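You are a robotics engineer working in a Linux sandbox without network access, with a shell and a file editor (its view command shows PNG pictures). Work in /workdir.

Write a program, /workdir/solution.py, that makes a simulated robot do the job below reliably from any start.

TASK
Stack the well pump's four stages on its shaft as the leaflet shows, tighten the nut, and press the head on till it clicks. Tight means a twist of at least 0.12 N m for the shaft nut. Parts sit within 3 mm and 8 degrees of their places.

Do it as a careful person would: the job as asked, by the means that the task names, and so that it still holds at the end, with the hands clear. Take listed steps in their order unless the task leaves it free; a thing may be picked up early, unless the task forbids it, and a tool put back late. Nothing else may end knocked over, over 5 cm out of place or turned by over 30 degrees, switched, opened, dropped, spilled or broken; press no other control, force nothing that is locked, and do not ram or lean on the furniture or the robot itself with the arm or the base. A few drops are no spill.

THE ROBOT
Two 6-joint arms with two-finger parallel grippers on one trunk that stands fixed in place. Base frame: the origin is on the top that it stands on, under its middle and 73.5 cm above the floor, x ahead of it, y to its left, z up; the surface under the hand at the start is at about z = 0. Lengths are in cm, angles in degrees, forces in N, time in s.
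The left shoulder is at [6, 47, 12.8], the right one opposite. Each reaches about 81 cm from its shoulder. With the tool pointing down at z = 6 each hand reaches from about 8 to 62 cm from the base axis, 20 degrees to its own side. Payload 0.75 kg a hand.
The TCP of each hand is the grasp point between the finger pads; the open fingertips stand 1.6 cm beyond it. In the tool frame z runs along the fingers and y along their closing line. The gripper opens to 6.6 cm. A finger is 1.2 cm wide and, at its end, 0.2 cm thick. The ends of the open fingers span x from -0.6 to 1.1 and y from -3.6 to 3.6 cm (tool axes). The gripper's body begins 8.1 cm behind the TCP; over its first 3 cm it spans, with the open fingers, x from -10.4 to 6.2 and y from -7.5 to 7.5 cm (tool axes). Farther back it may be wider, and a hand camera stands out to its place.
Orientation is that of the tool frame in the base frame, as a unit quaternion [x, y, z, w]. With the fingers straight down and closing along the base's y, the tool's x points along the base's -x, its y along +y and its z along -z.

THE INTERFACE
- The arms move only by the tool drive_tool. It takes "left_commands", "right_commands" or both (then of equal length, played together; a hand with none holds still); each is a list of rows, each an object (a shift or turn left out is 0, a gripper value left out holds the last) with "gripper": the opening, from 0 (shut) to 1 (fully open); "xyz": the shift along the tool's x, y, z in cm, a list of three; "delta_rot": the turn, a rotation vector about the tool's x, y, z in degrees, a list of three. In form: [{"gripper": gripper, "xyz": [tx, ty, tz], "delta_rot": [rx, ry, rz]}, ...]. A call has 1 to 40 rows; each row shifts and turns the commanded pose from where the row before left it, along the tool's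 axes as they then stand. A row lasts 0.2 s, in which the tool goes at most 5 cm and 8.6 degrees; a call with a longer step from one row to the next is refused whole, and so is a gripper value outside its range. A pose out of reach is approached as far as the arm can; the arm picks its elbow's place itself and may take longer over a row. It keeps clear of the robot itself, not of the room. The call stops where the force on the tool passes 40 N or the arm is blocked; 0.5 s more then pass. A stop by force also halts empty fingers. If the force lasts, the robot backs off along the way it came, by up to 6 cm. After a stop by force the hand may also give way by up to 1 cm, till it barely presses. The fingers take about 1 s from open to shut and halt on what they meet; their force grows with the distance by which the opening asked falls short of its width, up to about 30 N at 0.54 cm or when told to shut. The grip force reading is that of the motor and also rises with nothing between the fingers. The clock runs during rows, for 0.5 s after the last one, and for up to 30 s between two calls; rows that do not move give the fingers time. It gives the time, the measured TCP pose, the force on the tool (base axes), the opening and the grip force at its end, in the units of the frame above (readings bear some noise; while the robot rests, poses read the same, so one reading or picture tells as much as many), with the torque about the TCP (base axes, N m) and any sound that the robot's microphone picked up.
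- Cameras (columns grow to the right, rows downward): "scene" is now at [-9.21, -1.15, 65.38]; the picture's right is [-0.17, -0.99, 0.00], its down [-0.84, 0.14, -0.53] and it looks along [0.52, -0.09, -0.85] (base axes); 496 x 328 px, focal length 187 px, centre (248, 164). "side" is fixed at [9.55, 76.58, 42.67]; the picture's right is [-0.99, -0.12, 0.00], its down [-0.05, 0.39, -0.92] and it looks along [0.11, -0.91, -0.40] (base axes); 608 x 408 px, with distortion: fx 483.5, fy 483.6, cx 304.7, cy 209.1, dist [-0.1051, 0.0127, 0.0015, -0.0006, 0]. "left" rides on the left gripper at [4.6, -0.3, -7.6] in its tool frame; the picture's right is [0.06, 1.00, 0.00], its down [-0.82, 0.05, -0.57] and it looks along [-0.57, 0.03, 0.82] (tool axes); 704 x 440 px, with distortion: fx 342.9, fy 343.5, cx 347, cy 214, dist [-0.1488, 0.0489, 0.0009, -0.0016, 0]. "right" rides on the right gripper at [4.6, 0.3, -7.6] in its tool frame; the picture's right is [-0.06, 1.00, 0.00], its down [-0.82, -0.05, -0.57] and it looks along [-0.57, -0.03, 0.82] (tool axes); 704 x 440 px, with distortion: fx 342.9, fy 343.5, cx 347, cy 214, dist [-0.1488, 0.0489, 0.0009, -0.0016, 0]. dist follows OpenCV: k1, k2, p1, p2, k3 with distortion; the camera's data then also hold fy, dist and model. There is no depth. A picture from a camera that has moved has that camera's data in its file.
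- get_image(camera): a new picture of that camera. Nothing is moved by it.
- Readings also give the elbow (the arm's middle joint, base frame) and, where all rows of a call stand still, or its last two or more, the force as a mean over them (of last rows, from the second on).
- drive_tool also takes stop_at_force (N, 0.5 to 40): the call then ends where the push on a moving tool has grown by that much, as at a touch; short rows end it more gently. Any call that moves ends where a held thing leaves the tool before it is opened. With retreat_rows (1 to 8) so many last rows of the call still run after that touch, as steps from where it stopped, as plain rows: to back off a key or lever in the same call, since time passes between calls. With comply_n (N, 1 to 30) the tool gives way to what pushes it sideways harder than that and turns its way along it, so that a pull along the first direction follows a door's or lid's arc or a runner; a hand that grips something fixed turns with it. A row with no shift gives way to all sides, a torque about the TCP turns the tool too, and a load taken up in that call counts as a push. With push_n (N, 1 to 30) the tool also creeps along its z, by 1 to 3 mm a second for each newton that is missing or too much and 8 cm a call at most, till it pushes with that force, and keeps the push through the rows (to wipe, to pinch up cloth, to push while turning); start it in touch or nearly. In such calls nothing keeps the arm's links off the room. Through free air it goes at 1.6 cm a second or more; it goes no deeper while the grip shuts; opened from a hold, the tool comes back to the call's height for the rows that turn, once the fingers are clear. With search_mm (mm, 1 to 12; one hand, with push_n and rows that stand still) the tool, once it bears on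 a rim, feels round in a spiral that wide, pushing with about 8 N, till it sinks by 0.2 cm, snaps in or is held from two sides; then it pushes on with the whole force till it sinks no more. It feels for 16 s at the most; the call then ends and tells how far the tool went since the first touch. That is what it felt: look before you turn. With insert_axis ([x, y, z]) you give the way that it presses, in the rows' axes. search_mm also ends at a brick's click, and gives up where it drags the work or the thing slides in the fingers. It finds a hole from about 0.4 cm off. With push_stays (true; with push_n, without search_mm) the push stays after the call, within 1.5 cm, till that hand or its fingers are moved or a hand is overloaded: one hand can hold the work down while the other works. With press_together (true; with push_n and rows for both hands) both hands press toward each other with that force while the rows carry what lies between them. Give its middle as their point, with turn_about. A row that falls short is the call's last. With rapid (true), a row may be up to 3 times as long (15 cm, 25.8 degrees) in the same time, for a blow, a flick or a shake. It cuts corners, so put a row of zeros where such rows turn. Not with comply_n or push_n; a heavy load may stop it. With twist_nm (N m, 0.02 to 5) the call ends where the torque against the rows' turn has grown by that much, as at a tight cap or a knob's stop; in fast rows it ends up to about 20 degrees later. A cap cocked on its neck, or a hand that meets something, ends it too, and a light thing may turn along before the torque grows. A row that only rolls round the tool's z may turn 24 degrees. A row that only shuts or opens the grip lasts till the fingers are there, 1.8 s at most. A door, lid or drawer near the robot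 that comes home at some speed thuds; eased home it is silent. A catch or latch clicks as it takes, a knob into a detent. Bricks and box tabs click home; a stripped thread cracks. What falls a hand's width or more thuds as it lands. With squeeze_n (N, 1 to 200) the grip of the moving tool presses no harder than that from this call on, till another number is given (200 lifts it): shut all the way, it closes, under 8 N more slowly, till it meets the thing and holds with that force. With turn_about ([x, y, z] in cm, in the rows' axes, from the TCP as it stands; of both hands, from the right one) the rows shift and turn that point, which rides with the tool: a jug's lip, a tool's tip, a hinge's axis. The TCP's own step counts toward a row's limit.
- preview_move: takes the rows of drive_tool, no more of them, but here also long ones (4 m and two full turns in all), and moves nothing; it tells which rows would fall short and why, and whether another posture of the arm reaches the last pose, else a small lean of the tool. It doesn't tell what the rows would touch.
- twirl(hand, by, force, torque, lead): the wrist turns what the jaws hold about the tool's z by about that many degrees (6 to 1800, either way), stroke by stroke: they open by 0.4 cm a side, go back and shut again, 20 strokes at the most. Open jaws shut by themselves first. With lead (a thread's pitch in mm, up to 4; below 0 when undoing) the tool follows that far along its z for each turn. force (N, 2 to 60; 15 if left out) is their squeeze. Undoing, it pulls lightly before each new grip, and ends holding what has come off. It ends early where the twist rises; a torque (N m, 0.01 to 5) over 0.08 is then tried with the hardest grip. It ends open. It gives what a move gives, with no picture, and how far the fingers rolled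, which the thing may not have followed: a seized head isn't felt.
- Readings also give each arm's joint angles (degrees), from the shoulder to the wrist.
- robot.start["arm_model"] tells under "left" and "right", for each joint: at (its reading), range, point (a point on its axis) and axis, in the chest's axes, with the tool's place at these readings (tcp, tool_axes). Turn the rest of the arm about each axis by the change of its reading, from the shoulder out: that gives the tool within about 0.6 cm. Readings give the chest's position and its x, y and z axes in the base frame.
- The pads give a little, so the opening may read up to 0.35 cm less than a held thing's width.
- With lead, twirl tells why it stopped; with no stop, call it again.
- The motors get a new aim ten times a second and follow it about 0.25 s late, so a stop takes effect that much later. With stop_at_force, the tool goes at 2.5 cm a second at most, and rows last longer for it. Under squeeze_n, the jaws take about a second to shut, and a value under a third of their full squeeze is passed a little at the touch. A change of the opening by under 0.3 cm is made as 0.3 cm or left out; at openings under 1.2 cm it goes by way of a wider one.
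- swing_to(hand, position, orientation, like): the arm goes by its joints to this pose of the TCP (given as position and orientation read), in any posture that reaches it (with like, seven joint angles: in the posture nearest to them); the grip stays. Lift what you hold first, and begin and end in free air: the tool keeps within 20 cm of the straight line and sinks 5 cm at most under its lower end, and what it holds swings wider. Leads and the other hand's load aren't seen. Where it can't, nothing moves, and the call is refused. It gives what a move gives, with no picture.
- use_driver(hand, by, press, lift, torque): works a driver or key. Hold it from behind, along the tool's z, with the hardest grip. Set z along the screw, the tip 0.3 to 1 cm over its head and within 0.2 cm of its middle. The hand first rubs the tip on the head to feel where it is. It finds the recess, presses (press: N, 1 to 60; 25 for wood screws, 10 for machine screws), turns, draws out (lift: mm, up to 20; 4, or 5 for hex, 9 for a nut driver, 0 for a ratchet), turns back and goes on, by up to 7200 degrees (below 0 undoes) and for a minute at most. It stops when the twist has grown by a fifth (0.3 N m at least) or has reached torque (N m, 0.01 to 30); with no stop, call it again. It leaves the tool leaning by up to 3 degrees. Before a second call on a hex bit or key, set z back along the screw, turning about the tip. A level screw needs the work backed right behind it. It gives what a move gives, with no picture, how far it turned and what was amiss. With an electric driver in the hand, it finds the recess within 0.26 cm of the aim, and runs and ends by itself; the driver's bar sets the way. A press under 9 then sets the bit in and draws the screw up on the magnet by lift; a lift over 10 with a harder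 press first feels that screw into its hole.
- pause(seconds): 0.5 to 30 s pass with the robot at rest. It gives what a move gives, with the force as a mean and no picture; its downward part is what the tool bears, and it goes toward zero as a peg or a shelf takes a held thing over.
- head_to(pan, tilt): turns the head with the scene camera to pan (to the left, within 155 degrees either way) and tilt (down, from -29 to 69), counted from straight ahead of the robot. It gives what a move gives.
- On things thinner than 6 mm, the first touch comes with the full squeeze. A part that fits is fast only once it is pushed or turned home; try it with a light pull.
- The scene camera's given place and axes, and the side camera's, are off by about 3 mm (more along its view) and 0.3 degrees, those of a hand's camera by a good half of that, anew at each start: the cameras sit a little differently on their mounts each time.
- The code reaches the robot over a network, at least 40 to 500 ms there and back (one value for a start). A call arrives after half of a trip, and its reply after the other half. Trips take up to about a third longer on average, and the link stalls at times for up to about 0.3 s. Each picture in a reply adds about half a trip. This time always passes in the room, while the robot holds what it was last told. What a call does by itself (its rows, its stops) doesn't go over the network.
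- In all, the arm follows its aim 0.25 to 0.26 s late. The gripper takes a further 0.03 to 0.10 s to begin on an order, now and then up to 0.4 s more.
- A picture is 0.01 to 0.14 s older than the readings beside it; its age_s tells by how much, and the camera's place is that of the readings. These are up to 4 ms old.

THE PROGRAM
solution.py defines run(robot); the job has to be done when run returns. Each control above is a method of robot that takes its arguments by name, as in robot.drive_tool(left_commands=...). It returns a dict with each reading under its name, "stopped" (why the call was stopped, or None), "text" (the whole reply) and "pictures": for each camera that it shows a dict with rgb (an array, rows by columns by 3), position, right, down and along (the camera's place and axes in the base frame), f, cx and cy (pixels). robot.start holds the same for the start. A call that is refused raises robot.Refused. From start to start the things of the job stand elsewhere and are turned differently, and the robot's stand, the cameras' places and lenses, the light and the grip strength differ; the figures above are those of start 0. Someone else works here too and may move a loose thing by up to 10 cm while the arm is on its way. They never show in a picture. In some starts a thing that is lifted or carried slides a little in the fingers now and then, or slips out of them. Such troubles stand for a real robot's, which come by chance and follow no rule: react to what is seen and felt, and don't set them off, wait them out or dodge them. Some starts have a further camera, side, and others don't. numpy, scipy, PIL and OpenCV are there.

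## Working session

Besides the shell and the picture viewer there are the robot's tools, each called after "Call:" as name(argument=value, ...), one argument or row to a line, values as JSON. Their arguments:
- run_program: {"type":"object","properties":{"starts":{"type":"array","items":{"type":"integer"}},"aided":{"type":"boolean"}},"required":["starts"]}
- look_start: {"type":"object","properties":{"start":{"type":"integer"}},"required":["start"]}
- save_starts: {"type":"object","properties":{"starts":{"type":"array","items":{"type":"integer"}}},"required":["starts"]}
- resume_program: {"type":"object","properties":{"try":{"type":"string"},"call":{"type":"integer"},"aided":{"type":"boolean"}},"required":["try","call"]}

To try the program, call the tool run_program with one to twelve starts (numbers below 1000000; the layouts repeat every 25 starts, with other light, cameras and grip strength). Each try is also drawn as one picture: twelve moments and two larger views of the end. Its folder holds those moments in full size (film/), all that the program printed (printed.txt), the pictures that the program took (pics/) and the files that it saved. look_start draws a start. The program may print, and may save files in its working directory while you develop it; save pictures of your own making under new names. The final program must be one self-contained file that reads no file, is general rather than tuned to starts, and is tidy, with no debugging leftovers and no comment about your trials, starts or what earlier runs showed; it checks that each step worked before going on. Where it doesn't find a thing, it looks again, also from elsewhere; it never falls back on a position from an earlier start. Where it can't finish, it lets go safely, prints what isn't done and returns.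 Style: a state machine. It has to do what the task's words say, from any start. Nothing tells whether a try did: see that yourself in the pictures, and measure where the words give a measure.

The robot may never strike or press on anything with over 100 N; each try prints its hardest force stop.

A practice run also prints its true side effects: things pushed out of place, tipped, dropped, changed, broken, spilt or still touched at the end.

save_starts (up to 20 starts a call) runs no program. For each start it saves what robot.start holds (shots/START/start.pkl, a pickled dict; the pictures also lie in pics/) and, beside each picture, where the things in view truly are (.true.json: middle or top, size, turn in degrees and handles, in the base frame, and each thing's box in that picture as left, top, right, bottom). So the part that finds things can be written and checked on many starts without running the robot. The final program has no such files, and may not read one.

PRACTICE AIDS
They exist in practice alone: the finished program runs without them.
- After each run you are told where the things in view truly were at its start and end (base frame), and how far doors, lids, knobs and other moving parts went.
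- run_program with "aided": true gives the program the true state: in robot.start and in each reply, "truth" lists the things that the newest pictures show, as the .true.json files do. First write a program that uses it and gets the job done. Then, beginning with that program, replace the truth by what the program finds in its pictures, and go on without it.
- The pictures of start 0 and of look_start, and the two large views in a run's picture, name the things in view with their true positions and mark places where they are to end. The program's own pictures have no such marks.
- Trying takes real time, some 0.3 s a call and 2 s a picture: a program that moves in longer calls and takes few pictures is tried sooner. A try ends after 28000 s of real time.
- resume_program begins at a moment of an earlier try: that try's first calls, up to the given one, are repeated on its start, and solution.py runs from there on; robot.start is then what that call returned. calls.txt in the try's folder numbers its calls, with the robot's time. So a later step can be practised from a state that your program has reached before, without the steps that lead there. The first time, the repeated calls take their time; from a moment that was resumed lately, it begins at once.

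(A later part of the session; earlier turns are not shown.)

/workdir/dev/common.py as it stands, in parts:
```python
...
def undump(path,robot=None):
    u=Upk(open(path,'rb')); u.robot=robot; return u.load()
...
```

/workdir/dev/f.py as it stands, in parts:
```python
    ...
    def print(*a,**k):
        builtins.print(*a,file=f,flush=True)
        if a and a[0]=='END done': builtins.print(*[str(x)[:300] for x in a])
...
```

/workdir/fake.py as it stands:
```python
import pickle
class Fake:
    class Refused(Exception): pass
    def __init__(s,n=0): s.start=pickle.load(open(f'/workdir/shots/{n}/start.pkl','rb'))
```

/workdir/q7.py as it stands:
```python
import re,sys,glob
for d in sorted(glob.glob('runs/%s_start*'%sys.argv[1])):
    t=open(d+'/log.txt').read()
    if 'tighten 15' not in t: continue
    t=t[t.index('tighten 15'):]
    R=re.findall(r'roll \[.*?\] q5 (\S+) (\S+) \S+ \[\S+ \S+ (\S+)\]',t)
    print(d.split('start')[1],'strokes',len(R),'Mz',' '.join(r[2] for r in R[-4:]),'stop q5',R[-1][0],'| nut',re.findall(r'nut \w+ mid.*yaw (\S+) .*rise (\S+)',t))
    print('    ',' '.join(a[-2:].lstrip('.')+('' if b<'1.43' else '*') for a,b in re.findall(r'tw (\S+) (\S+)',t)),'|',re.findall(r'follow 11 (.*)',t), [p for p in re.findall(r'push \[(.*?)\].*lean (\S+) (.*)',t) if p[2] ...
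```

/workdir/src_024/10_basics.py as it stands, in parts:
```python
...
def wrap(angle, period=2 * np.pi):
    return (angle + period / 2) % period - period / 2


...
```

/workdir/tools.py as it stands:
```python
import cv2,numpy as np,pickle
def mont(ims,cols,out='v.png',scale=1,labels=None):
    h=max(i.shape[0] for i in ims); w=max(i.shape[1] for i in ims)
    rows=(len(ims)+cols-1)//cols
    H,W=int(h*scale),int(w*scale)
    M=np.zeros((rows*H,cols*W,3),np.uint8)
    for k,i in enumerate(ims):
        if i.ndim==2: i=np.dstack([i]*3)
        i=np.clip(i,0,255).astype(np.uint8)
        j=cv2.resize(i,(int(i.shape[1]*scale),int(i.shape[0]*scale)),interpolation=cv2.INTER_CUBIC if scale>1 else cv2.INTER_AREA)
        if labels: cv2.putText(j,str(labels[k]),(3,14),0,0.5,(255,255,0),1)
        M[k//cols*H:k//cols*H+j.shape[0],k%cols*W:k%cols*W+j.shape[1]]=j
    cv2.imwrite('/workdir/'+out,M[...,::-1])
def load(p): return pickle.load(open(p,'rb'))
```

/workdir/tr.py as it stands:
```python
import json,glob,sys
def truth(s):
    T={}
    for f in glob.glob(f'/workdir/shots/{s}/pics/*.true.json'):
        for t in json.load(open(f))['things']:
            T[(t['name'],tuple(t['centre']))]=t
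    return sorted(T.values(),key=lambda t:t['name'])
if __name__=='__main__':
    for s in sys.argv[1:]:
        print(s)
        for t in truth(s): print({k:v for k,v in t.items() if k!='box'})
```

```bash
cd /workdir && python3 q7.py 024; python3 q7.py 023; ls runs | tail -40
```

```text
101 strokes 10 Mz 0.04 0.0 0.1 0.06 stop q5 -104 | nut [('34', '-0.08'), ('27', '-0.08')]
     07 18 13 19 14 16 17 16 17 15 17 16 18 26 22 26 24 29* | ['True [0.01 0.03] yaw 0.1'] [('  2.2   2.7 -23. ', '0.8', 'snap')]
103 strokes 9 Mz 0.04 0.0 0.01 -0.03 stop q5 -20 | nut [('23', '-0.13'), ('22', '-0.01')]
     29 38* 36* | ['True [0.17 0.11] yaw 0.5'] [('  1.9   2.3 -19. ', '0.3', 'snap')]
107 strokes 9 Mz 0.0 0.02 0.04 0.01 stop q5 101 | nut [('9', '0.05'), ('40', '-0.01')]
     11 13 09 16 16 26 27 29 | ['True [0.18 0.25] yaw -0.2'] [('  1.2   1.6 -14. ', '0.8', 'snap')]
109 strokes 10 Mz -0.02 0.01 0.12 0.01 stop q5 -106 | nut [('33', '-0.03'), ('21', '0.04')]
     08 09 15 16 19 18 20 19 21 25 19 19 20 19 21 18 29 25 28 | ['True [-0.02  0.1 ] yaw -0.0'] [('  1.9   2.3 -19. ', '0.7', 'snap')]
110 strokes 10 Mz 0.04 0.01 0.07 -0.01 stop q5 1 | nut [('54', '-0.00'), ('1', '0.16')]
     11* 13* 16* 16* 14* 18* 13* 20* 21* 25* 24* 23* 24* 31* | ['True [0.08 0.02] yaw -0.2', 'True [-0.05 -0.06] yaw -0.2', 'True [ 0.01 -0.09] yaw -0.3'] [('  1.    1.7 -14. ', '0.3', 'snap')]
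111 strokes 9 Mz 0.0 0.03 0.02 -0.01 stop q5 -31 | nut [('40', '0.13'), ('28', '-0.01')]
     16* 20* 28* 32* | ['True [0.05 0.08] yaw -0.0'] [('  4.6   1.8 -26. ', '1.5', 'snap')]
114 strokes 8 Mz 0.02 0.0 0.04 -0.02 stop q5 117 | nut [('49', '0.34'), ('36', '0.11')]
     18 22 30 32 | ['True [0.17 0.19] yaw -0.1'] [('  2.    2.2 -19. ', '0.7', 'snap')]
116 strokes 10 Mz 0.0 0.02 0.1 0.0 stop q5 -112 | nut [('55', '0.03'), ('39', '-0.04')]
     18* 16* 16* 20* 20* 21* 07* 18* 09* 13* 19* 16* 18* 21* 24* 23* 23* 23* 26* 28* | ['True [0.03 0.14] yaw 0.0'] [('  1.7   2.5 -19. ', '0.8', 'snap')]
120 strokes 9 Mz 0.04 0.02 0.01 0.06 stop q5 -57 | nut [('1', '-0.05'), ('59', '0.12')]
     33 42* 37* | ['True [0.07 0.21] yaw -0.4'] [('  1.9   2.3 -19. ', '0.6', 'snap')]
122 strokes 9 Mz 0.02 0.04 0.02 -0.04 stop q5 111 | nut [('54', '0.15'), ('8', '-0.07')]
     09 13 14 11 22 24* 23* 27* 21* 24* 29* 32* | ['True [0.06 0.09] yaw -0.0'] [('  1.4   1.5 -14. ', '0.8', 'snap')]
123 strokes 9 Mz 0.0 0.0 0.06 0.05 stop q5 -134 | nut [('3', '0.20'), ('52', '0.11')]
     16 21* 26* 28* | ['True [0.07 0.1 ] yaw -0.0'] [('  1.8   2.4 -19. ', '0.4', 'snap')]
008_start0
008_start1
008_start4
009_start0
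010_start0
011_start0
012_start0
013_start0
014_start0
015_start0
016_start0
017_start0
018_start0
019_start10
019_start14
019_start2
019_start7
020_start0
021_start0
022_start0
023_start0
023_start1
023_start10
023_start14
023_start2
023_start4
023_start6
023_start7
024_start101
024_start102
024_start103
024_start107
024_start109
024_start110
024_start111
024_start114
024_start116
024_start120
024_start122
024_start123Traceback (most recent call last):
  File "/workdir/q7.py", line 3, in <module>
    t=open(d+'/log.txt').read()
      ~~~~^^^^^^^^^^^^^^
FileNotFoundError: [Errno 2] No such file or directory: 'runs/023_start0/log.txt'
```

```bash
cd /workdir && ls runs/024_start101 | grep -v ck_; cat runs/024_start101/printed.txt | head -50; tail -30 runs/024_start101/calls.txt; sed -n '/tighten 15/,$p' runs/024_start101/log.txt | head -90
```

```text
calls.txt
film
film.png
log.pkl
log.txt
pics
printed.txt
solution.py
END done 16 real 3291 ['1spa/inspect: it is not where it was']
554 1084.2 s drive_tool
555 1086.5 s drive_tool
556 1086.6 s get_image
557 1089.5 s drive_tool
558 1089.7 s get_image
559 1093.6 s drive_tool
560 1093.8 s get_image
561 1096.3 s drive_tool
562 1097.4 s drive_tool
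563 1099.8 s drive_tool
564 1101.1 s drive_tool
565 1103.4 s drive_tool
566 1108.6 s drive_tool
567 1108.8 s get_image
568 1110.8 s drive_tool
569 1111.9 s drive_tool
570 1113.0 s drive_tool
571 1114.1 s drive_tool
572 1115.2 s drive_tool
573 1116.2 s drive_tool
574 1118.1 s drive_tool
575 1120.6 s drive_tool
576 1123.1 s drive_tool
577 1125.4 s drive_tool
578 1126.9 s drive_tool
579 1127.8 s drive_tool
580 1129.1 s drive_tool
581 1131.3 s drive_tool
582 1131.5 s get_image
583 1135.6 s drive_tool
[502] t=0 real=2234 tighten 15
    roll [-0.   -0.12 18.06] q5 126 1.48 9.8 [-0.02, 0.0, 0.01]
    roll [-0.01 -0.13 18.14] q5 126 1.44 11.7 [0.05, 0.0, 0.0]
    roll [ 0.02 -0.13 18.01] q5 126 1.44 9.7 [0.0, -0.09, -0.01]
    roll [ 0.   -0.14 17.88] q5 126 1.44 12.0 [0.06, -0.04, 0.03]
    roll [ 0.01 -0.11 17.75] q5 126 1.48 9.3 [-0.06, 0.12, 0.02]
    roll [-0.02 -0.06 17.69] q5 126 1.44 12.5 [-0.01, 0.08, 0.02]
    roll [-0.03 -0.02 17.61] q5 126 1.48 9.6 [0.04, -0.06, 0.04]
    roll [ 0.02 -0.12 17.7 ] q5 126 1.44 12.0 [-0.02, -0.06, 0.0]
    roll [-0.01  0.   17.63] q5 126 1.48 10.4 [-0.16, 0.07, 0.1]
   !call 525 drive_tool stopped in row 4 (right hand): the torque grew by the amount asked; the commanded pose is now the measured one | t: 1048.4 left_position: [29.7, 51.13, 25.27] left_orientation: [-0.086, 0.996, 0.0, 0.003] left_ft_force: [-0.7, 0.2, 0.9] left_m | []
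    before rest: M [-0.02, 0.01, -0.09] F [-0.2, -0.6, 1.4] q5 -103.8 1.48
    roll [ 0.33 -0.24 17.64] q5 -104 1.44 11.5 [-0.12, 0.09, 0.06]
[526] t=1049 real=2659 release 15
[529] t=1054 real=2677 check 15
    follow 1.5 True [0.03 0.09] yaw 0.3
   nut right mid [35.38 -9.72 17.72] yaw 34 lean 1.7 sc 0.78 tooltilt 8 rise -0.08
[530] t=0 real=2679 torque_up 15
    push [  0.9   1.2 -10. ] [ 0.11 -0.18 16.51] lean 8.1 
    tw 0.07 1.40 q5 -98 [-0.02 -0.1  17.25]
    tw 0.18 1.40 q5 -94 [-0.02 -0.11 17.25]
    tw 0.13 1.40 q5 -90 [-0.01 -0.11 17.25]
    tw 0.19 1.40 q5 -86 [-0.01 -0.09 17.25]
    tw 0.14 1.40 q5 -82 [-0.02 -0.09 17.25]
    tw 0.16 1.40 q5 -78 [-0.02 -0.09 17.25]
    tw 0.17 1.40 q5 -74 [-0.01 -0.09 17.24]
    tw 0.16 1.40 q5 -70 [-0.03 -0.09 17.25]
    tw 0.17 1.40 q5 -66 [-0.03 -0.09 17.25]
    tw 0.15 1.40 q5 -63 [-0.03 -0.1  17.24]
    tw 0.17 1.40 q5 -58 [-0.03 -0.1  17.24]
    tw 0.16 1.40 q5 -54 [-0.01 -0.1  17.23]
    tw 0.18 1.40 q5 -51 [-0.01 -0.09 17.23]
    tw 0.26 1.40 q5 -47 [-0.02 -0.1  17.24]
    tw 0.22 1.40 q5 -43 [-0.02 -0.1  17.22]
    tw 0.26 1.40 q5 -39 [-0.03 -0.09 17.24]
    tw 0.24 1.40 q5 -35 [-0.04 -0.1  17.22]
    tw 0.29 1.44 q5 -31 [-0.04 -0.12 17.21]
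[555] t=1086 real=3024 check 15
    follow 1.5 True [0.04 0.  ] yaw 0.4
   nut right mid [35.39 -9.79 17.72] yaw 27 lean 2.1 sc 0.79 tooltilt 8 rise -0.08
[556] t=0 real=3026 next_part 15
    follow 11 True [0.01 0.03] yaw 0.1
[558] t=0 real=3030 choose 16
[558] t=0 real=3030 inspect 16
    examine hea(43.1,-32.0,3.0)0.71 -> hea(42.9,-32.1,3.0)0.71 
   head right mid [ 42.92 -32.09   3.02] yaw -0 lean 0.0 sc 0.71 tooltilt 16
[560] t=0 real=3035 pick 16
   open 3.56 force 32.8 pad in part [ 0.16 -0.    3.  ]
[565] t=1103 real=3047 carry 16
[566] t=1109 real=3061 line_up 16
   head right mid [35.46 -9.91 22.66] yaw 60 lean 0.3 sc 0.74 tooltilt 16 axis [0. 0. 0.] pad [0.11 0.   3.  ]
[567] t=0 real=3064 lower 16
    g [ 0.03  0.06 18.91] 3.56
    g [ 0.02  0.04 17.54] 3.56
    g [ 0.02  0.02 17.26] 3.56
[574] t=1118 real=3154 press 16
    push [ 0.6  0.8 -8. ] [ 0.01  0.01 17.2 ] lean 0.8 
    push [  1.2   1.6 -14. ] [ 0.   -0.02 16.99] lean 0.6 
    push [  1.9   2.4 -19. ] [-0.04 -0.08 16.9 ] lean 0.7 
   !call 578 drive_tool None | t: 1126.9 left_position: [29.69, 51.13, 25.28] left_orientation: [-0.086, 0.996, 0.0, 0.003] left_ft_force: [-0.1, -0.5, -0.2] lef | ['heard: snap']
    push [  2.2   2.7 -23. ] [-0.06 -0.13 16.66] lean 0.8 snap
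[578] t=1127 real=3261 release 16
[581] t=1131 real=3284 check 16
    follow 1.5 True [ 0.04 -0.04] yaw 0.2
   head right mid [35.35 -9.79 18.77] yaw 1 lean 0.3 sc 0.69 tooltilt 16 rise -0.03
[582] t=0 real=3285 next_part 16
[582] t=0 real=3285 finish 16
The pump is assembled.
END done 16 real 3291 ['1spa/inspect: it is not where it was']
```

```bash
cd /workdir && sed -n '/line_up 14/,$p' runs/024_start103/log.txt | head -120; cat q8.py q9.py
```

```text
[457] t=873 real=1726 line_up 14
   washer left mid [35.59 -9.9  20.53] yaw -45 lean 2.0 sc 0.66 tooltilt 33 axis [ 0.   -0.05  0.  ] pad [ 0.16 -0.06 -0.21]
[458] t=0 real=1728 hang_washer 14
    g [-0.06  0.16 18.83] 1.66
    g [ 0.09 -0.06 18.33] 1.66
    g [ 0.06  0.25 19.29] 1.66
    g [ 0.2  -0.05 18.28] 1.66
    g [-0.2   0.06 18.86] 1.66
    g [ 0.03 -0.12 18.26] 1.66
    g [ 0.11  0.18 19.08] 1.66
    g [ 0.09 -0.12 18.27] 1.66
    g [-0.14  0.12 19.2 ] 1.66
    g [ 0.03 -0.19 18.17] 1.66
Step 15, washer: it does not go over the tip
[478] t=926 real=1996 recover 14
    follow 11 True [0.06 0.1 ] yaw 0.1
[483] t=0 real=2030 carry 14
[485] t=950 real=2046 line_up 14
   washer left mid [35.53 -9.98 20.53] yaw -45 lean 16.5 sc 0.38 tooltilt 49 axis [0. 0. 0.] pad [ 0.21 -0.07 -0.07]
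[486] t=0 real=2048 hang_washer 14
    g [-0.1   0.46 18.93] 1.66
    g [-0.06  0.01 17.47] 1.66
[491] t=964 real=2102 release 14
[494] t=969 real=2156 check 14
    follow 1.5 True [0.08 0.06] yaw 0.1
   washer left mid [35.47 -9.92 16.9 ] yaw -0 lean 2.3 sc 0.48 tooltilt 49 rise -0.00
[495] t=0 real=2158 next_part 14
[495] t=0 real=2158 choose 15
[496] t=974 real=2163 inspect 15
    examine nut(24.0,-33.7,2.0)0.69 -> nut(24.0,-33.8,2.1)0.68 
   nut right mid [ 23.95 -33.8    2.11] yaw -18 lean 0.2 sc 0.68 tooltilt 16
[498] t=0 real=2169 pick 15
   open 1.41 force 32.9 pad in part [0.05 0.08 0.74]
[503] t=987 real=2183 carry 15
[504] t=991 real=2191 line_up 15
   nut right mid [ 35.22 -10.11  21.31] yaw -16 lean 0.8 sc 0.61 tooltilt 17 axis [-0.06  0.05  0.  ] pad [0.14 0.23 0.87]
[505] t=0 real=2192 lower 15
    g [-0.04  0.05 19.44] 1.41
    g [ 0.01  0.02 18.47] 1.41
    g [ 0.15  0.17 18.33] 1.41
    WIGGLE [ 0.14  0.14 18.33] 1.41
    g [ 0.22  0.23 18.28] 1.41
    g [-0.06 -0.11 18.99] 1.41
    g [ 0.01  0.05 18.27] 1.41
    g [ 0.11  0.16 18.16] 1.41
    WIGGLE [-0.19 -0.03 17.83] 1.41
    g [-0.18 -0.   17.81] 1.41
[518] t=1015 real=2397 release 15
[521] t=1019 real=2416 check 15
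    follow 1.5 True [0.08 0.18] yaw 0.2
   nut right mid [35.51 -9.83 18.38] yaw 45 lean 1.8 sc 0.56 tooltilt 17 rise 0.58
[522] t=0 real=2417 tighten 15
    roll [-0.08 -0.01 17.98] q5 126 1.44 9.9 [-0.02, 0.05, 0.02]
    roll [-0.06 -0.07 18.08] q5 125 1.44 12.2 [-0.03, 0.05, 0.02]
    roll [-0.08 -0.06 17.98] q5 125 1.44 9.6 [-0.15, 0.08, 0.0]
    roll [-0.05 -0.08 17.83] q5 126 1.44 9.5 [-0.07, 0.14, -0.02]
    roll [-0.04 -0.02 17.75] q5 125 1.44 9.2 [-0.03, 0.15, 0.01]
    roll [-0.05 -0.1  17.67] q5 125 1.44 11.9 [0.06, 0.01, 0.04]
    roll [-0.06 -0.03 17.63] q5 126 1.44 9.8 [-0.02, 0.11, 0.0]
    roll [-0.05 -0.06 17.59] q5 126 1.44 9.7 [-0.04, 0.01, 0.01]
   !call 543 drive_tool stopped in row 7 (right hand): the torque grew by the amount asked; the commanded pose is now the measured one | t: 1084.6 left_position: [28.51, 50.64, 25.23] left_orientation: [-0.085, 0.996, -0.01, 0.003] left_ft_force: [-0.2, 0.2, -0.6] le | []
    before rest: M [-0.01, -0.02, -0.12] F [-5.3, -7.9, 3.9] q5 -20.1 1.41
    roll [-0.13 -0.68 17.65] q5 -20 1.41 10.1 [0.11, -0.05, -0.03]
[544] t=1086 real=2755 release 15
[547] t=1090 real=2776 check 15
    follow 1.5 True [0.16 0.18] yaw 0.6
   nut right mid [35.59 -9.86 17.67] yaw 23 lean 1.5 sc 0.65 tooltilt 17 rise -0.13
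[548] t=0 real=2777 torque_up 15
    push [  0.9   1.2 -10. ] [ 0.31 -0.38 16.61] lean 16.8 
    tw 0.29 1.41 q5 -90 [-0.09 -0.06 17.35]
    tw 0.38 1.44 q5 -87 [-0.09 -0.05 17.33]
    tw 0.36 1.52 q5 -83 [-0.1  -0.02 17.3 ]
[558] t=1109 real=2867 check 15
    follow 1.5 True [0.16 0.19] yaw 0.5
   nut right mid [35.57 -9.87 17.79] yaw 22 lean 1.3 sc 0.75 tooltilt 17 rise -0.01
[559] t=0 real=2869 next_part 15
    follow 11 True [0.17 0.11] yaw 0.5
[561] t=0 real=2874 choose 16
[561] t=0 real=2874 inspect 16
    examine hea(33.6,-32.5,3.1)0.67 -> hea(33.5,-32.5,3.2)0.71 
   head right mid [ 33.55 -32.46   3.19] yaw 7 lean 0.2 sc 0.71 tooltilt 16
[563] t=0 real=2880 pick 16
   !call 567 drive_tool stopped in row 7 (right hand): the held thing left the tool; the commanded pose is now the measured one | t: 1125.7 left_position: [28.51, 50.65, 25.23] left_orientation: [-0.085, 0.996, -0.01, 0.003] left_ft_force: [-0.3, 1.1, 0.4] lef | []
    before rest: M [0.06, -0.07, 0.02] F [0.0, 0.1, -3.2] q5 31.1 0.04
Step 17, head: the right arm was stopped: stopped in row 7 (right hand): the held thing left the tool; the commanded pose is now the measured one
   open 0.0 force 25.7 pad in part [0.12 0.01 3.07]
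[568] t=1126 real=2890 recover 16
[572] t=1133 real=2897 survey 16
    hea(33.2,-32.9,3.2)0.75 looks 33
[574] t=0 real=2901 choose 16
[574] t=0 real=2901 inspect 16
    examine hea(33.2,-32.9,3.2)0.75 -> hea(33.2,-32.9,3.2)0.71 
   head right mid [ 33.22 -32.86   3.16] yaw 7 lean 0.2 sc 0.71 tooltilt 16
[576] t=0 real=2907 pick 16
   open 3.55 force 32.3 pad in part [0.15 0.   3.09]
[580] t=1148 real=2917 carry 16
[581] t=1153 real=2931 line_up 16
   head right mid [ 35.59 -10.    22.01] yaw 60 lean 0.8 sc 0.76 tooltilt 15 axis [0. 0. 0.] pad [0.21 0.   3.72]
[582] t=0 real=2934 lower 16
    g [-0.    0.02 19.28] 3.55
    g [ 0.06  0.08 17.48] 3.55
    g [ 0.07  0.14 17.22] 3.55
[587] t=1160 real=2992 press 16
    push [ 0.6  0.8 -8. ] [ 0.07  0.14 17.15] lean 1.0 
    push [  1.2   1.6 -14. ] [ 0.04  0.11 16.96] lean 0.7 
   !call 590 drive_tool None | t: 1167.5 left_position: [28.51, 50.65, 25.24] left_orientation: [-0.085, 0.996, -0.01, 0.003] left_ft_force: [-0.4, -1.1, -0.6] l | ['heard: snap']
    push [  1.9   2.3 -19. ] [ 0.04  0.07 16.63] lean 0.3 snap
[590] t=1168 real=3075 release 16
[593] t=1172 real=3103 check 16
    follow 1.5 True [0.15 0.14] yaw 0.7
   head right mid [35.65 -9.81 18.75] yaw -1 lean 0.6 sc 0.67 tooltilt 15 rise -0.05
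[594] t=0 real=3104 next_part 16
[594] t=0 real=3104 finish 16
The pump is assembled.
END done 16 real 3109 ['10spa/inspect: it is not where it was', '14was/hang_washer: it does not go over the tip', '16hea/pick: the right arm was stopped: stopped in row 7 (right hand): the held thi']
from env import *
for d in sys.argv[1:]:
    L=undump(d+'/log.pkl'); print(d[-3:])
    for l in L:
        if l['done']>=15 and l['state']=='check':
            T=sorted([t for t in l['truth'] or [] if t['centre'][2]>10.5 and 'diffuser' not in t['name']],key=lambda t:t['centre'][2])
            print('  ',l['done'],' '.join('%s %.1f/%d'%(t['name'].split()[1][:3],t['centre'][2],t['yaw']) for t in T))
print(T[-1])
from env import *
for d in sys.argv[1:]:
    L=undump(d+'/log.pkl')
    l=[l for l in L if l['done']==15 and l['state']=='check'][0]
    T=sorted([t for t in l['truth'] or [] if t['centre'][2]>5],key=lambda t:t['centre'][2])
    print(d[-3:],l['side'][0],' '.join('%s%s'%(t['name'].split()[1][:2],t['tilt']) for t in T),'| nut',T[-1]['centre'],'was',T[-2]['centre'], set(k for t in T for k in t)-{'name','centre','size','yaw','tilt','foot_top_z'})
```

```bash
cd /workdir && cat > q10.py <<'E'
from env import *
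for d in sys.argv[1:]:
    L=undump(d+'/log.pkl'); print(d[-3:]); last=None
    for l in L:
        if l['done']>=13:
            T=sorted([t for t in l['truth'] or [] if t['centre'][2]>5 and abs(t['centre'][0]-35.2)<1 and t['centre'][2]<19],key=lambda t:t['centre'][2])
            s=' '.join('%s%.1f/%d'%(t['name'].split()[1][:2],t['centre'][2],wrap(t['yaw']+90,60) if 'imp' in t['name'] else t['yaw']) for t in T)
            if len(T)>5 and s!=last: print('  ',l['done'],l['state'][:4],s); last=s
print(T[-1],T[0])
E
OMP_NUM_THREADS=1 python3 q10.py runs/024_start{101,103,107,111,114}
```

```text
101
   13 insp im6.3/1 di6.6/-99 sp7.5/74 im8.7/1 di9.0/-171 sp9.8/-46 im11.0/2 di11.4/-39 sp12.2/53 im13.4/0 di13.8/-11 sp14.6/153 bu16.0/50
   13 chec im6.3/1 di6.6/-99 sp7.5/74 im8.7/1 di9.0/-171 sp9.8/-46 im11.0/2 di11.3/-39 sp12.2/53 im13.4/0 di13.7/-10 sp14.6/152 bu16.0/54 sp16.0/176
   14 line im6.3/1 di6.6/-99 sp7.5/74 im8.7/1 di9.0/-171 sp9.8/-46 im11.0/2 di11.3/-39 sp12.2/53 im13.4/0 di13.7/-10 bu16.0/54 sp16.0/176
   14 chec im6.3/1 di6.6/-99 sp7.5/74 im8.7/1 di9.0/-171 sp9.8/-46 im11.0/2 di11.3/-39 sp12.2/53 im13.4/0 di13.7/-10 bu16.0/54 sp16.0/176 wa16.9/-150
   15 chec im6.3/1 di6.6/-99 sp7.5/74 im8.7/1 di9.0/-171 sp9.8/-46 im11.0/2 di11.3/-39 sp12.2/53 im13.4/0 di13.7/-10 bu16.0/54 sp16.0/176 wa16.9/-150 nu18.5/-105
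   15 chec im6.3/1 di6.6/-99 sp7.5/74 im8.7/1 di9.0/-171 sp9.8/-46 im11.0/1 di11.3/-39 sp12.2/51 im13.4/-4 di13.7/-10 bu16.0/49 sp16.0/176 wa16.8/-158 nu17.7/-116
   15 chec im6.3/1 di6.6/-99 sp7.5/74 im8.7/1 di9.0/-171 sp9.8/-46 im11.0/-4 di11.3/-39 sp12.2/41 im13.4/-19 di13.7/-10 bu15.9/18 sp16.0/176 wa16.8/163 nu17.7/175
   16 chec im6.3/1 di6.6/-99 sp7.5/74 im8.7/1 di9.0/-171 sp9.8/-46 im11.0/-2 di11.3/-39 sp12.2/44 im13.4/-14 di13.7/-11 bu15.9/21 sp16.0/175 wa16.8/164 nu17.7/175 he18.8/150
103
   13 insp im6.3/0 di6.6/-148 sp7.5/-137 im8.7/1 di9.0/-3 sp9.8/-90 im11.0/0 di11.4/27 sp12.2/120 im13.4/2 di13.8/55 sp14.6/138 bu16.0/-73
   13 chec im6.3/0 di6.6/-148 sp7.5/-137 im8.7/1 di9.0/-3 sp9.8/-90 im11.0/0 di11.3/27 sp12.2/120 im13.4/2 di13.7/55 sp14.6/138 bu16.0/-72 sp16.0/-39
   14 chec im6.3/0 di6.6/-148 sp7.5/-137 im8.7/1 di9.0/-3 sp9.8/-90 im11.0/0 di11.3/27 sp12.2/120 im13.4/2 di13.7/55 sp14.6/140 bu16.0/-70 sp16.0/-39 wa16.9/-116
   15 chec im6.3/0 di6.6/-148 sp7.5/-137 im8.7/1 di9.0/-3 sp9.8/-90 im11.0/0 di11.3/27 sp12.2/120 im13.4/2 di13.7/55 sp14.6/140 bu16.0/-70 sp16.0/-39 wa16.9/-116 nu18.5/-44
   15 chec im6.3/0 di6.6/-147 sp7.5/-137 im8.7/1 di9.0/-3 sp9.9/-90 im11.1/0 di11.3/27 sp12.3/120 im13.5/3 di13.7/56 sp14.6/141 bu16.0/-69 sp16.0/-39 wa16.9/-115 nu17.8/113
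107
   13 insp im6.3/-1 di6.6/73 sp7.5/-61 im8.7/-1 di9.0/-110 sp9.8/-27 im11.0/0 di11.4/-12 sp12.2/7 im13.4/1 di13.8/21 sp14.6/152 bu16.0/-150
   13 chec im6.3/-1 di6.6/73 sp7.5/-61 im8.7/-1 di9.0/-110 sp9.8/-27 im11.0/0 di11.3/-13 sp12.2/6 im13.4/0 di13.7/21 sp14.6/151 bu16.0/-151 sp16.0/19
   14 chec im6.3/-1 di6.6/73 sp7.5/-61 im8.7/-1 di9.0/-110 sp9.8/-27 im11.0/0 di11.3/-13 sp12.2/6 im13.4/0 di13.7/21 sp14.6/151 bu16.0/-151 sp16.0/19 wa16.9/-127
   15 chec im6.3/-1 di6.6/73 sp7.5/-61 im8.7/-1 di9.0/-110 sp9.8/-27 im11.0/0 di11.3/-13 sp12.2/6 im13.4/0 di13.7/21 sp14.6/151 bu16.0/-151 sp16.0/19 wa16.9/-127 nu18.5/30
   15 chec im6.3/-1 di6.6/73 sp7.5/-61 im8.7/-1 di9.0/-111 sp9.8/-27 im11.0/-1 di11.3/-13 sp12.2/5 im13.4/-1 di13.7/21 sp14.6/149 bu16.0/-153 sp16.0/19 wa16.8/-131 nu17.7/39
   15 chec im6.3/-1 di6.6/73 sp7.5/-61 im8.7/-1 di9.0/-111 sp9.8/-27 im11.0/-1 di11.4/-13 sp12.2/5 im13.4/-4 di13.8/20 sp14.6/143 bu16.0/-162 sp16.1/18 wa16.8/-143 nu17.7/9
   16 chec im6.3/-1 di6.6/73 sp7.5/-61 im8.7/-1 di9.0/-111 sp9.8/-27 im11.0/-1 di11.3/-13 sp12.2/5 im13.4/-4 di13.7/20 sp14.6/143 bu16.0/-162 sp16.0/19 wa16.8/-143 nu17.7/9
111
   13 insp im6.3/2 di6.6/-139 sp7.5/164 im8.7/0 di9.0/41 sp9.8/175 im11.0/-2 di11.4/-72 sp12.2/16 im13.4/0 di13.8/-25 sp14.6/-180 bu16.0/-38
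   13 chec im6.3/2 di6.6/-139 sp7.5/164 im8.7/0 di9.0/41 sp9.8/175 im11.0/-2 di11.3/-72 sp12.2/16 im13.4/0 di13.7/-26 sp14.6/-179 bu16.0/-38 sp16.0/161
   14 chec im6.3/2 di6.6/-139 sp7.5/164 im8.7/0 di9.0/41 sp9.8/175 im11.0/-2 di11.3/-72 sp12.2/16 im13.4/0 di13.7/-26 sp14.6/-179 bu16.0/-38 sp16.0/161 wa16.9/-128
   15 chec im6.3/2 di6.6/-139 sp7.5/164 im8.7/0 di9.0/41 sp9.8/175 im11.0/-2 di11.3/-72 sp12.2/16 im13.4/0 di13.7/-26 sp14.6/-179 bu16.0/-38 sp16.0/161 wa16.9/-128 nu18.5/-29
   15 chec im6.3/2 di6.6/-139 sp7.5/164 im8.7/0 di9.0/41 sp9.9/175 im11.1/-2 di11.3/-72 sp12.3/16 im13.5/-1 di13.7/-26 sp14.6/-180 bu16.0/-38 sp16.0/160 wa16.9/-129 nu17.8/130
   15 chec im6.3/1 di6.6/-139 sp7.5/164 im8.7/0 di9.0/41 sp9.9/175 im11.1/-3 di11.3/-72 sp12.3/14 im13.5/-3 di13.7/-26 sp14.6/177 bu16.0/-42 sp16.0/160 wa16.9/-133 nu17.8/119
   16 chec im6.3/2 di6.6/-140 sp7.5/164 im8.7/0 di9.0/40 sp9.9/175 im11.1/-3 di11.3/-73 sp12.3/14 im13.5/-3 di13.7/-26 sp14.6/177 bu16.0/-42 sp16.0/161 wa16.9/-134 nu17.8/119
114
   13 insp im6.3/0 di6.6/-144 sp7.5/90 im8.7/0 di9.0/-177 sp9.8/123 im11.0/0 di11.4/65 sp12.2/-141 im13.4/1 di13.8/139 sp14.6/-58 bu16.0/-120
   13 chec im6.3/0 di6.6/-144 sp7.5/90 im8.7/0 di9.0/-178 sp9.8/123 im11.0/0 di11.3/65 sp12.2/-141 im13.4/1 di13.7/139 sp14.6/-59 bu16.0/-119 sp16.0/132
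   14 surv im6.3/0 di6.6/-144 sp7.5/90 im8.7/0 di9.0/-178 sp9.8/123 im11.0/0 di11.3/65 sp12.2/-141 im13.4/2 di13.7/139 sp14.6/-58 bu16.0/-118 sp16.0/132
   14 chec im6.3/0 di6.6/-144 sp7.5/90 im8.7/0 di9.0/-178 sp9.8/123 im11.0/0 di11.3/65 sp12.2/-141 im13.4/2 di13.7/139 sp14.6/-58 bu16.0/-118 sp16.0/132 wa16.9/-91
   15 chec im6.3/0 di6.6/-144 sp7.5/90 im8.7/0 di9.0/-178 sp9.8/123 im11.0/0 di11.3/65 sp12.2/-141 im13.4/2 di13.7/139 sp14.6/-58 bu16.0/-118 sp16.0/132 wa16.9/-91 nu18.5/-45
   15 chec im6.3/0 di6.6/-144 sp7.5/90 im8.7/0 di9.0/-178 sp9.9/123 im11.1/0 di11.3/65 sp12.3/-142 im13.5/2 di13.7/139 sp14.6/-58 bu16.0/-118 sp16.0/132 wa16.9/-91 nu17.8/-160
   15 chec im6.3/0 di6.6/-144 sp7.5/90 im8.7/0 di9.0/-178 sp9.9/123 im11.1/-1 di11.3/65 sp12.3/-143 im13.5/0 di13.7/139 sp14.6/-60 bu16.0/-121 sp16.0/132 wa16.9/-95 nu17.8/-174
   16 chec im6.3/0 di6.6/-144 sp7.5/90 im8.7/0 di9.0/-178 sp9.9/123 im11.1/-1 di11.3/65 sp12.3/-143 im13.5/0 di13.7/137 sp14.6/-60 bu16.0/-121 sp16.0/130 wa16.9/-95 nu17.8/-174
{'name': 'shaft nut', 'centre': [35.3, -14.8, 17.8], 'size': [1.5, 1.7, 1.6], 'yaw': -174.0, 'tilt': 0, 'foot_top_z': [17.0, 18.6]} {'name': 'stage impeller', 'centre': [35.3, -14.8, 6.3], 'size': [5.0, 5.0, 1.2], 'yaw': -90.0, 'tilt': 0, 'foot_top_z': [5.7, 6.9]}
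```

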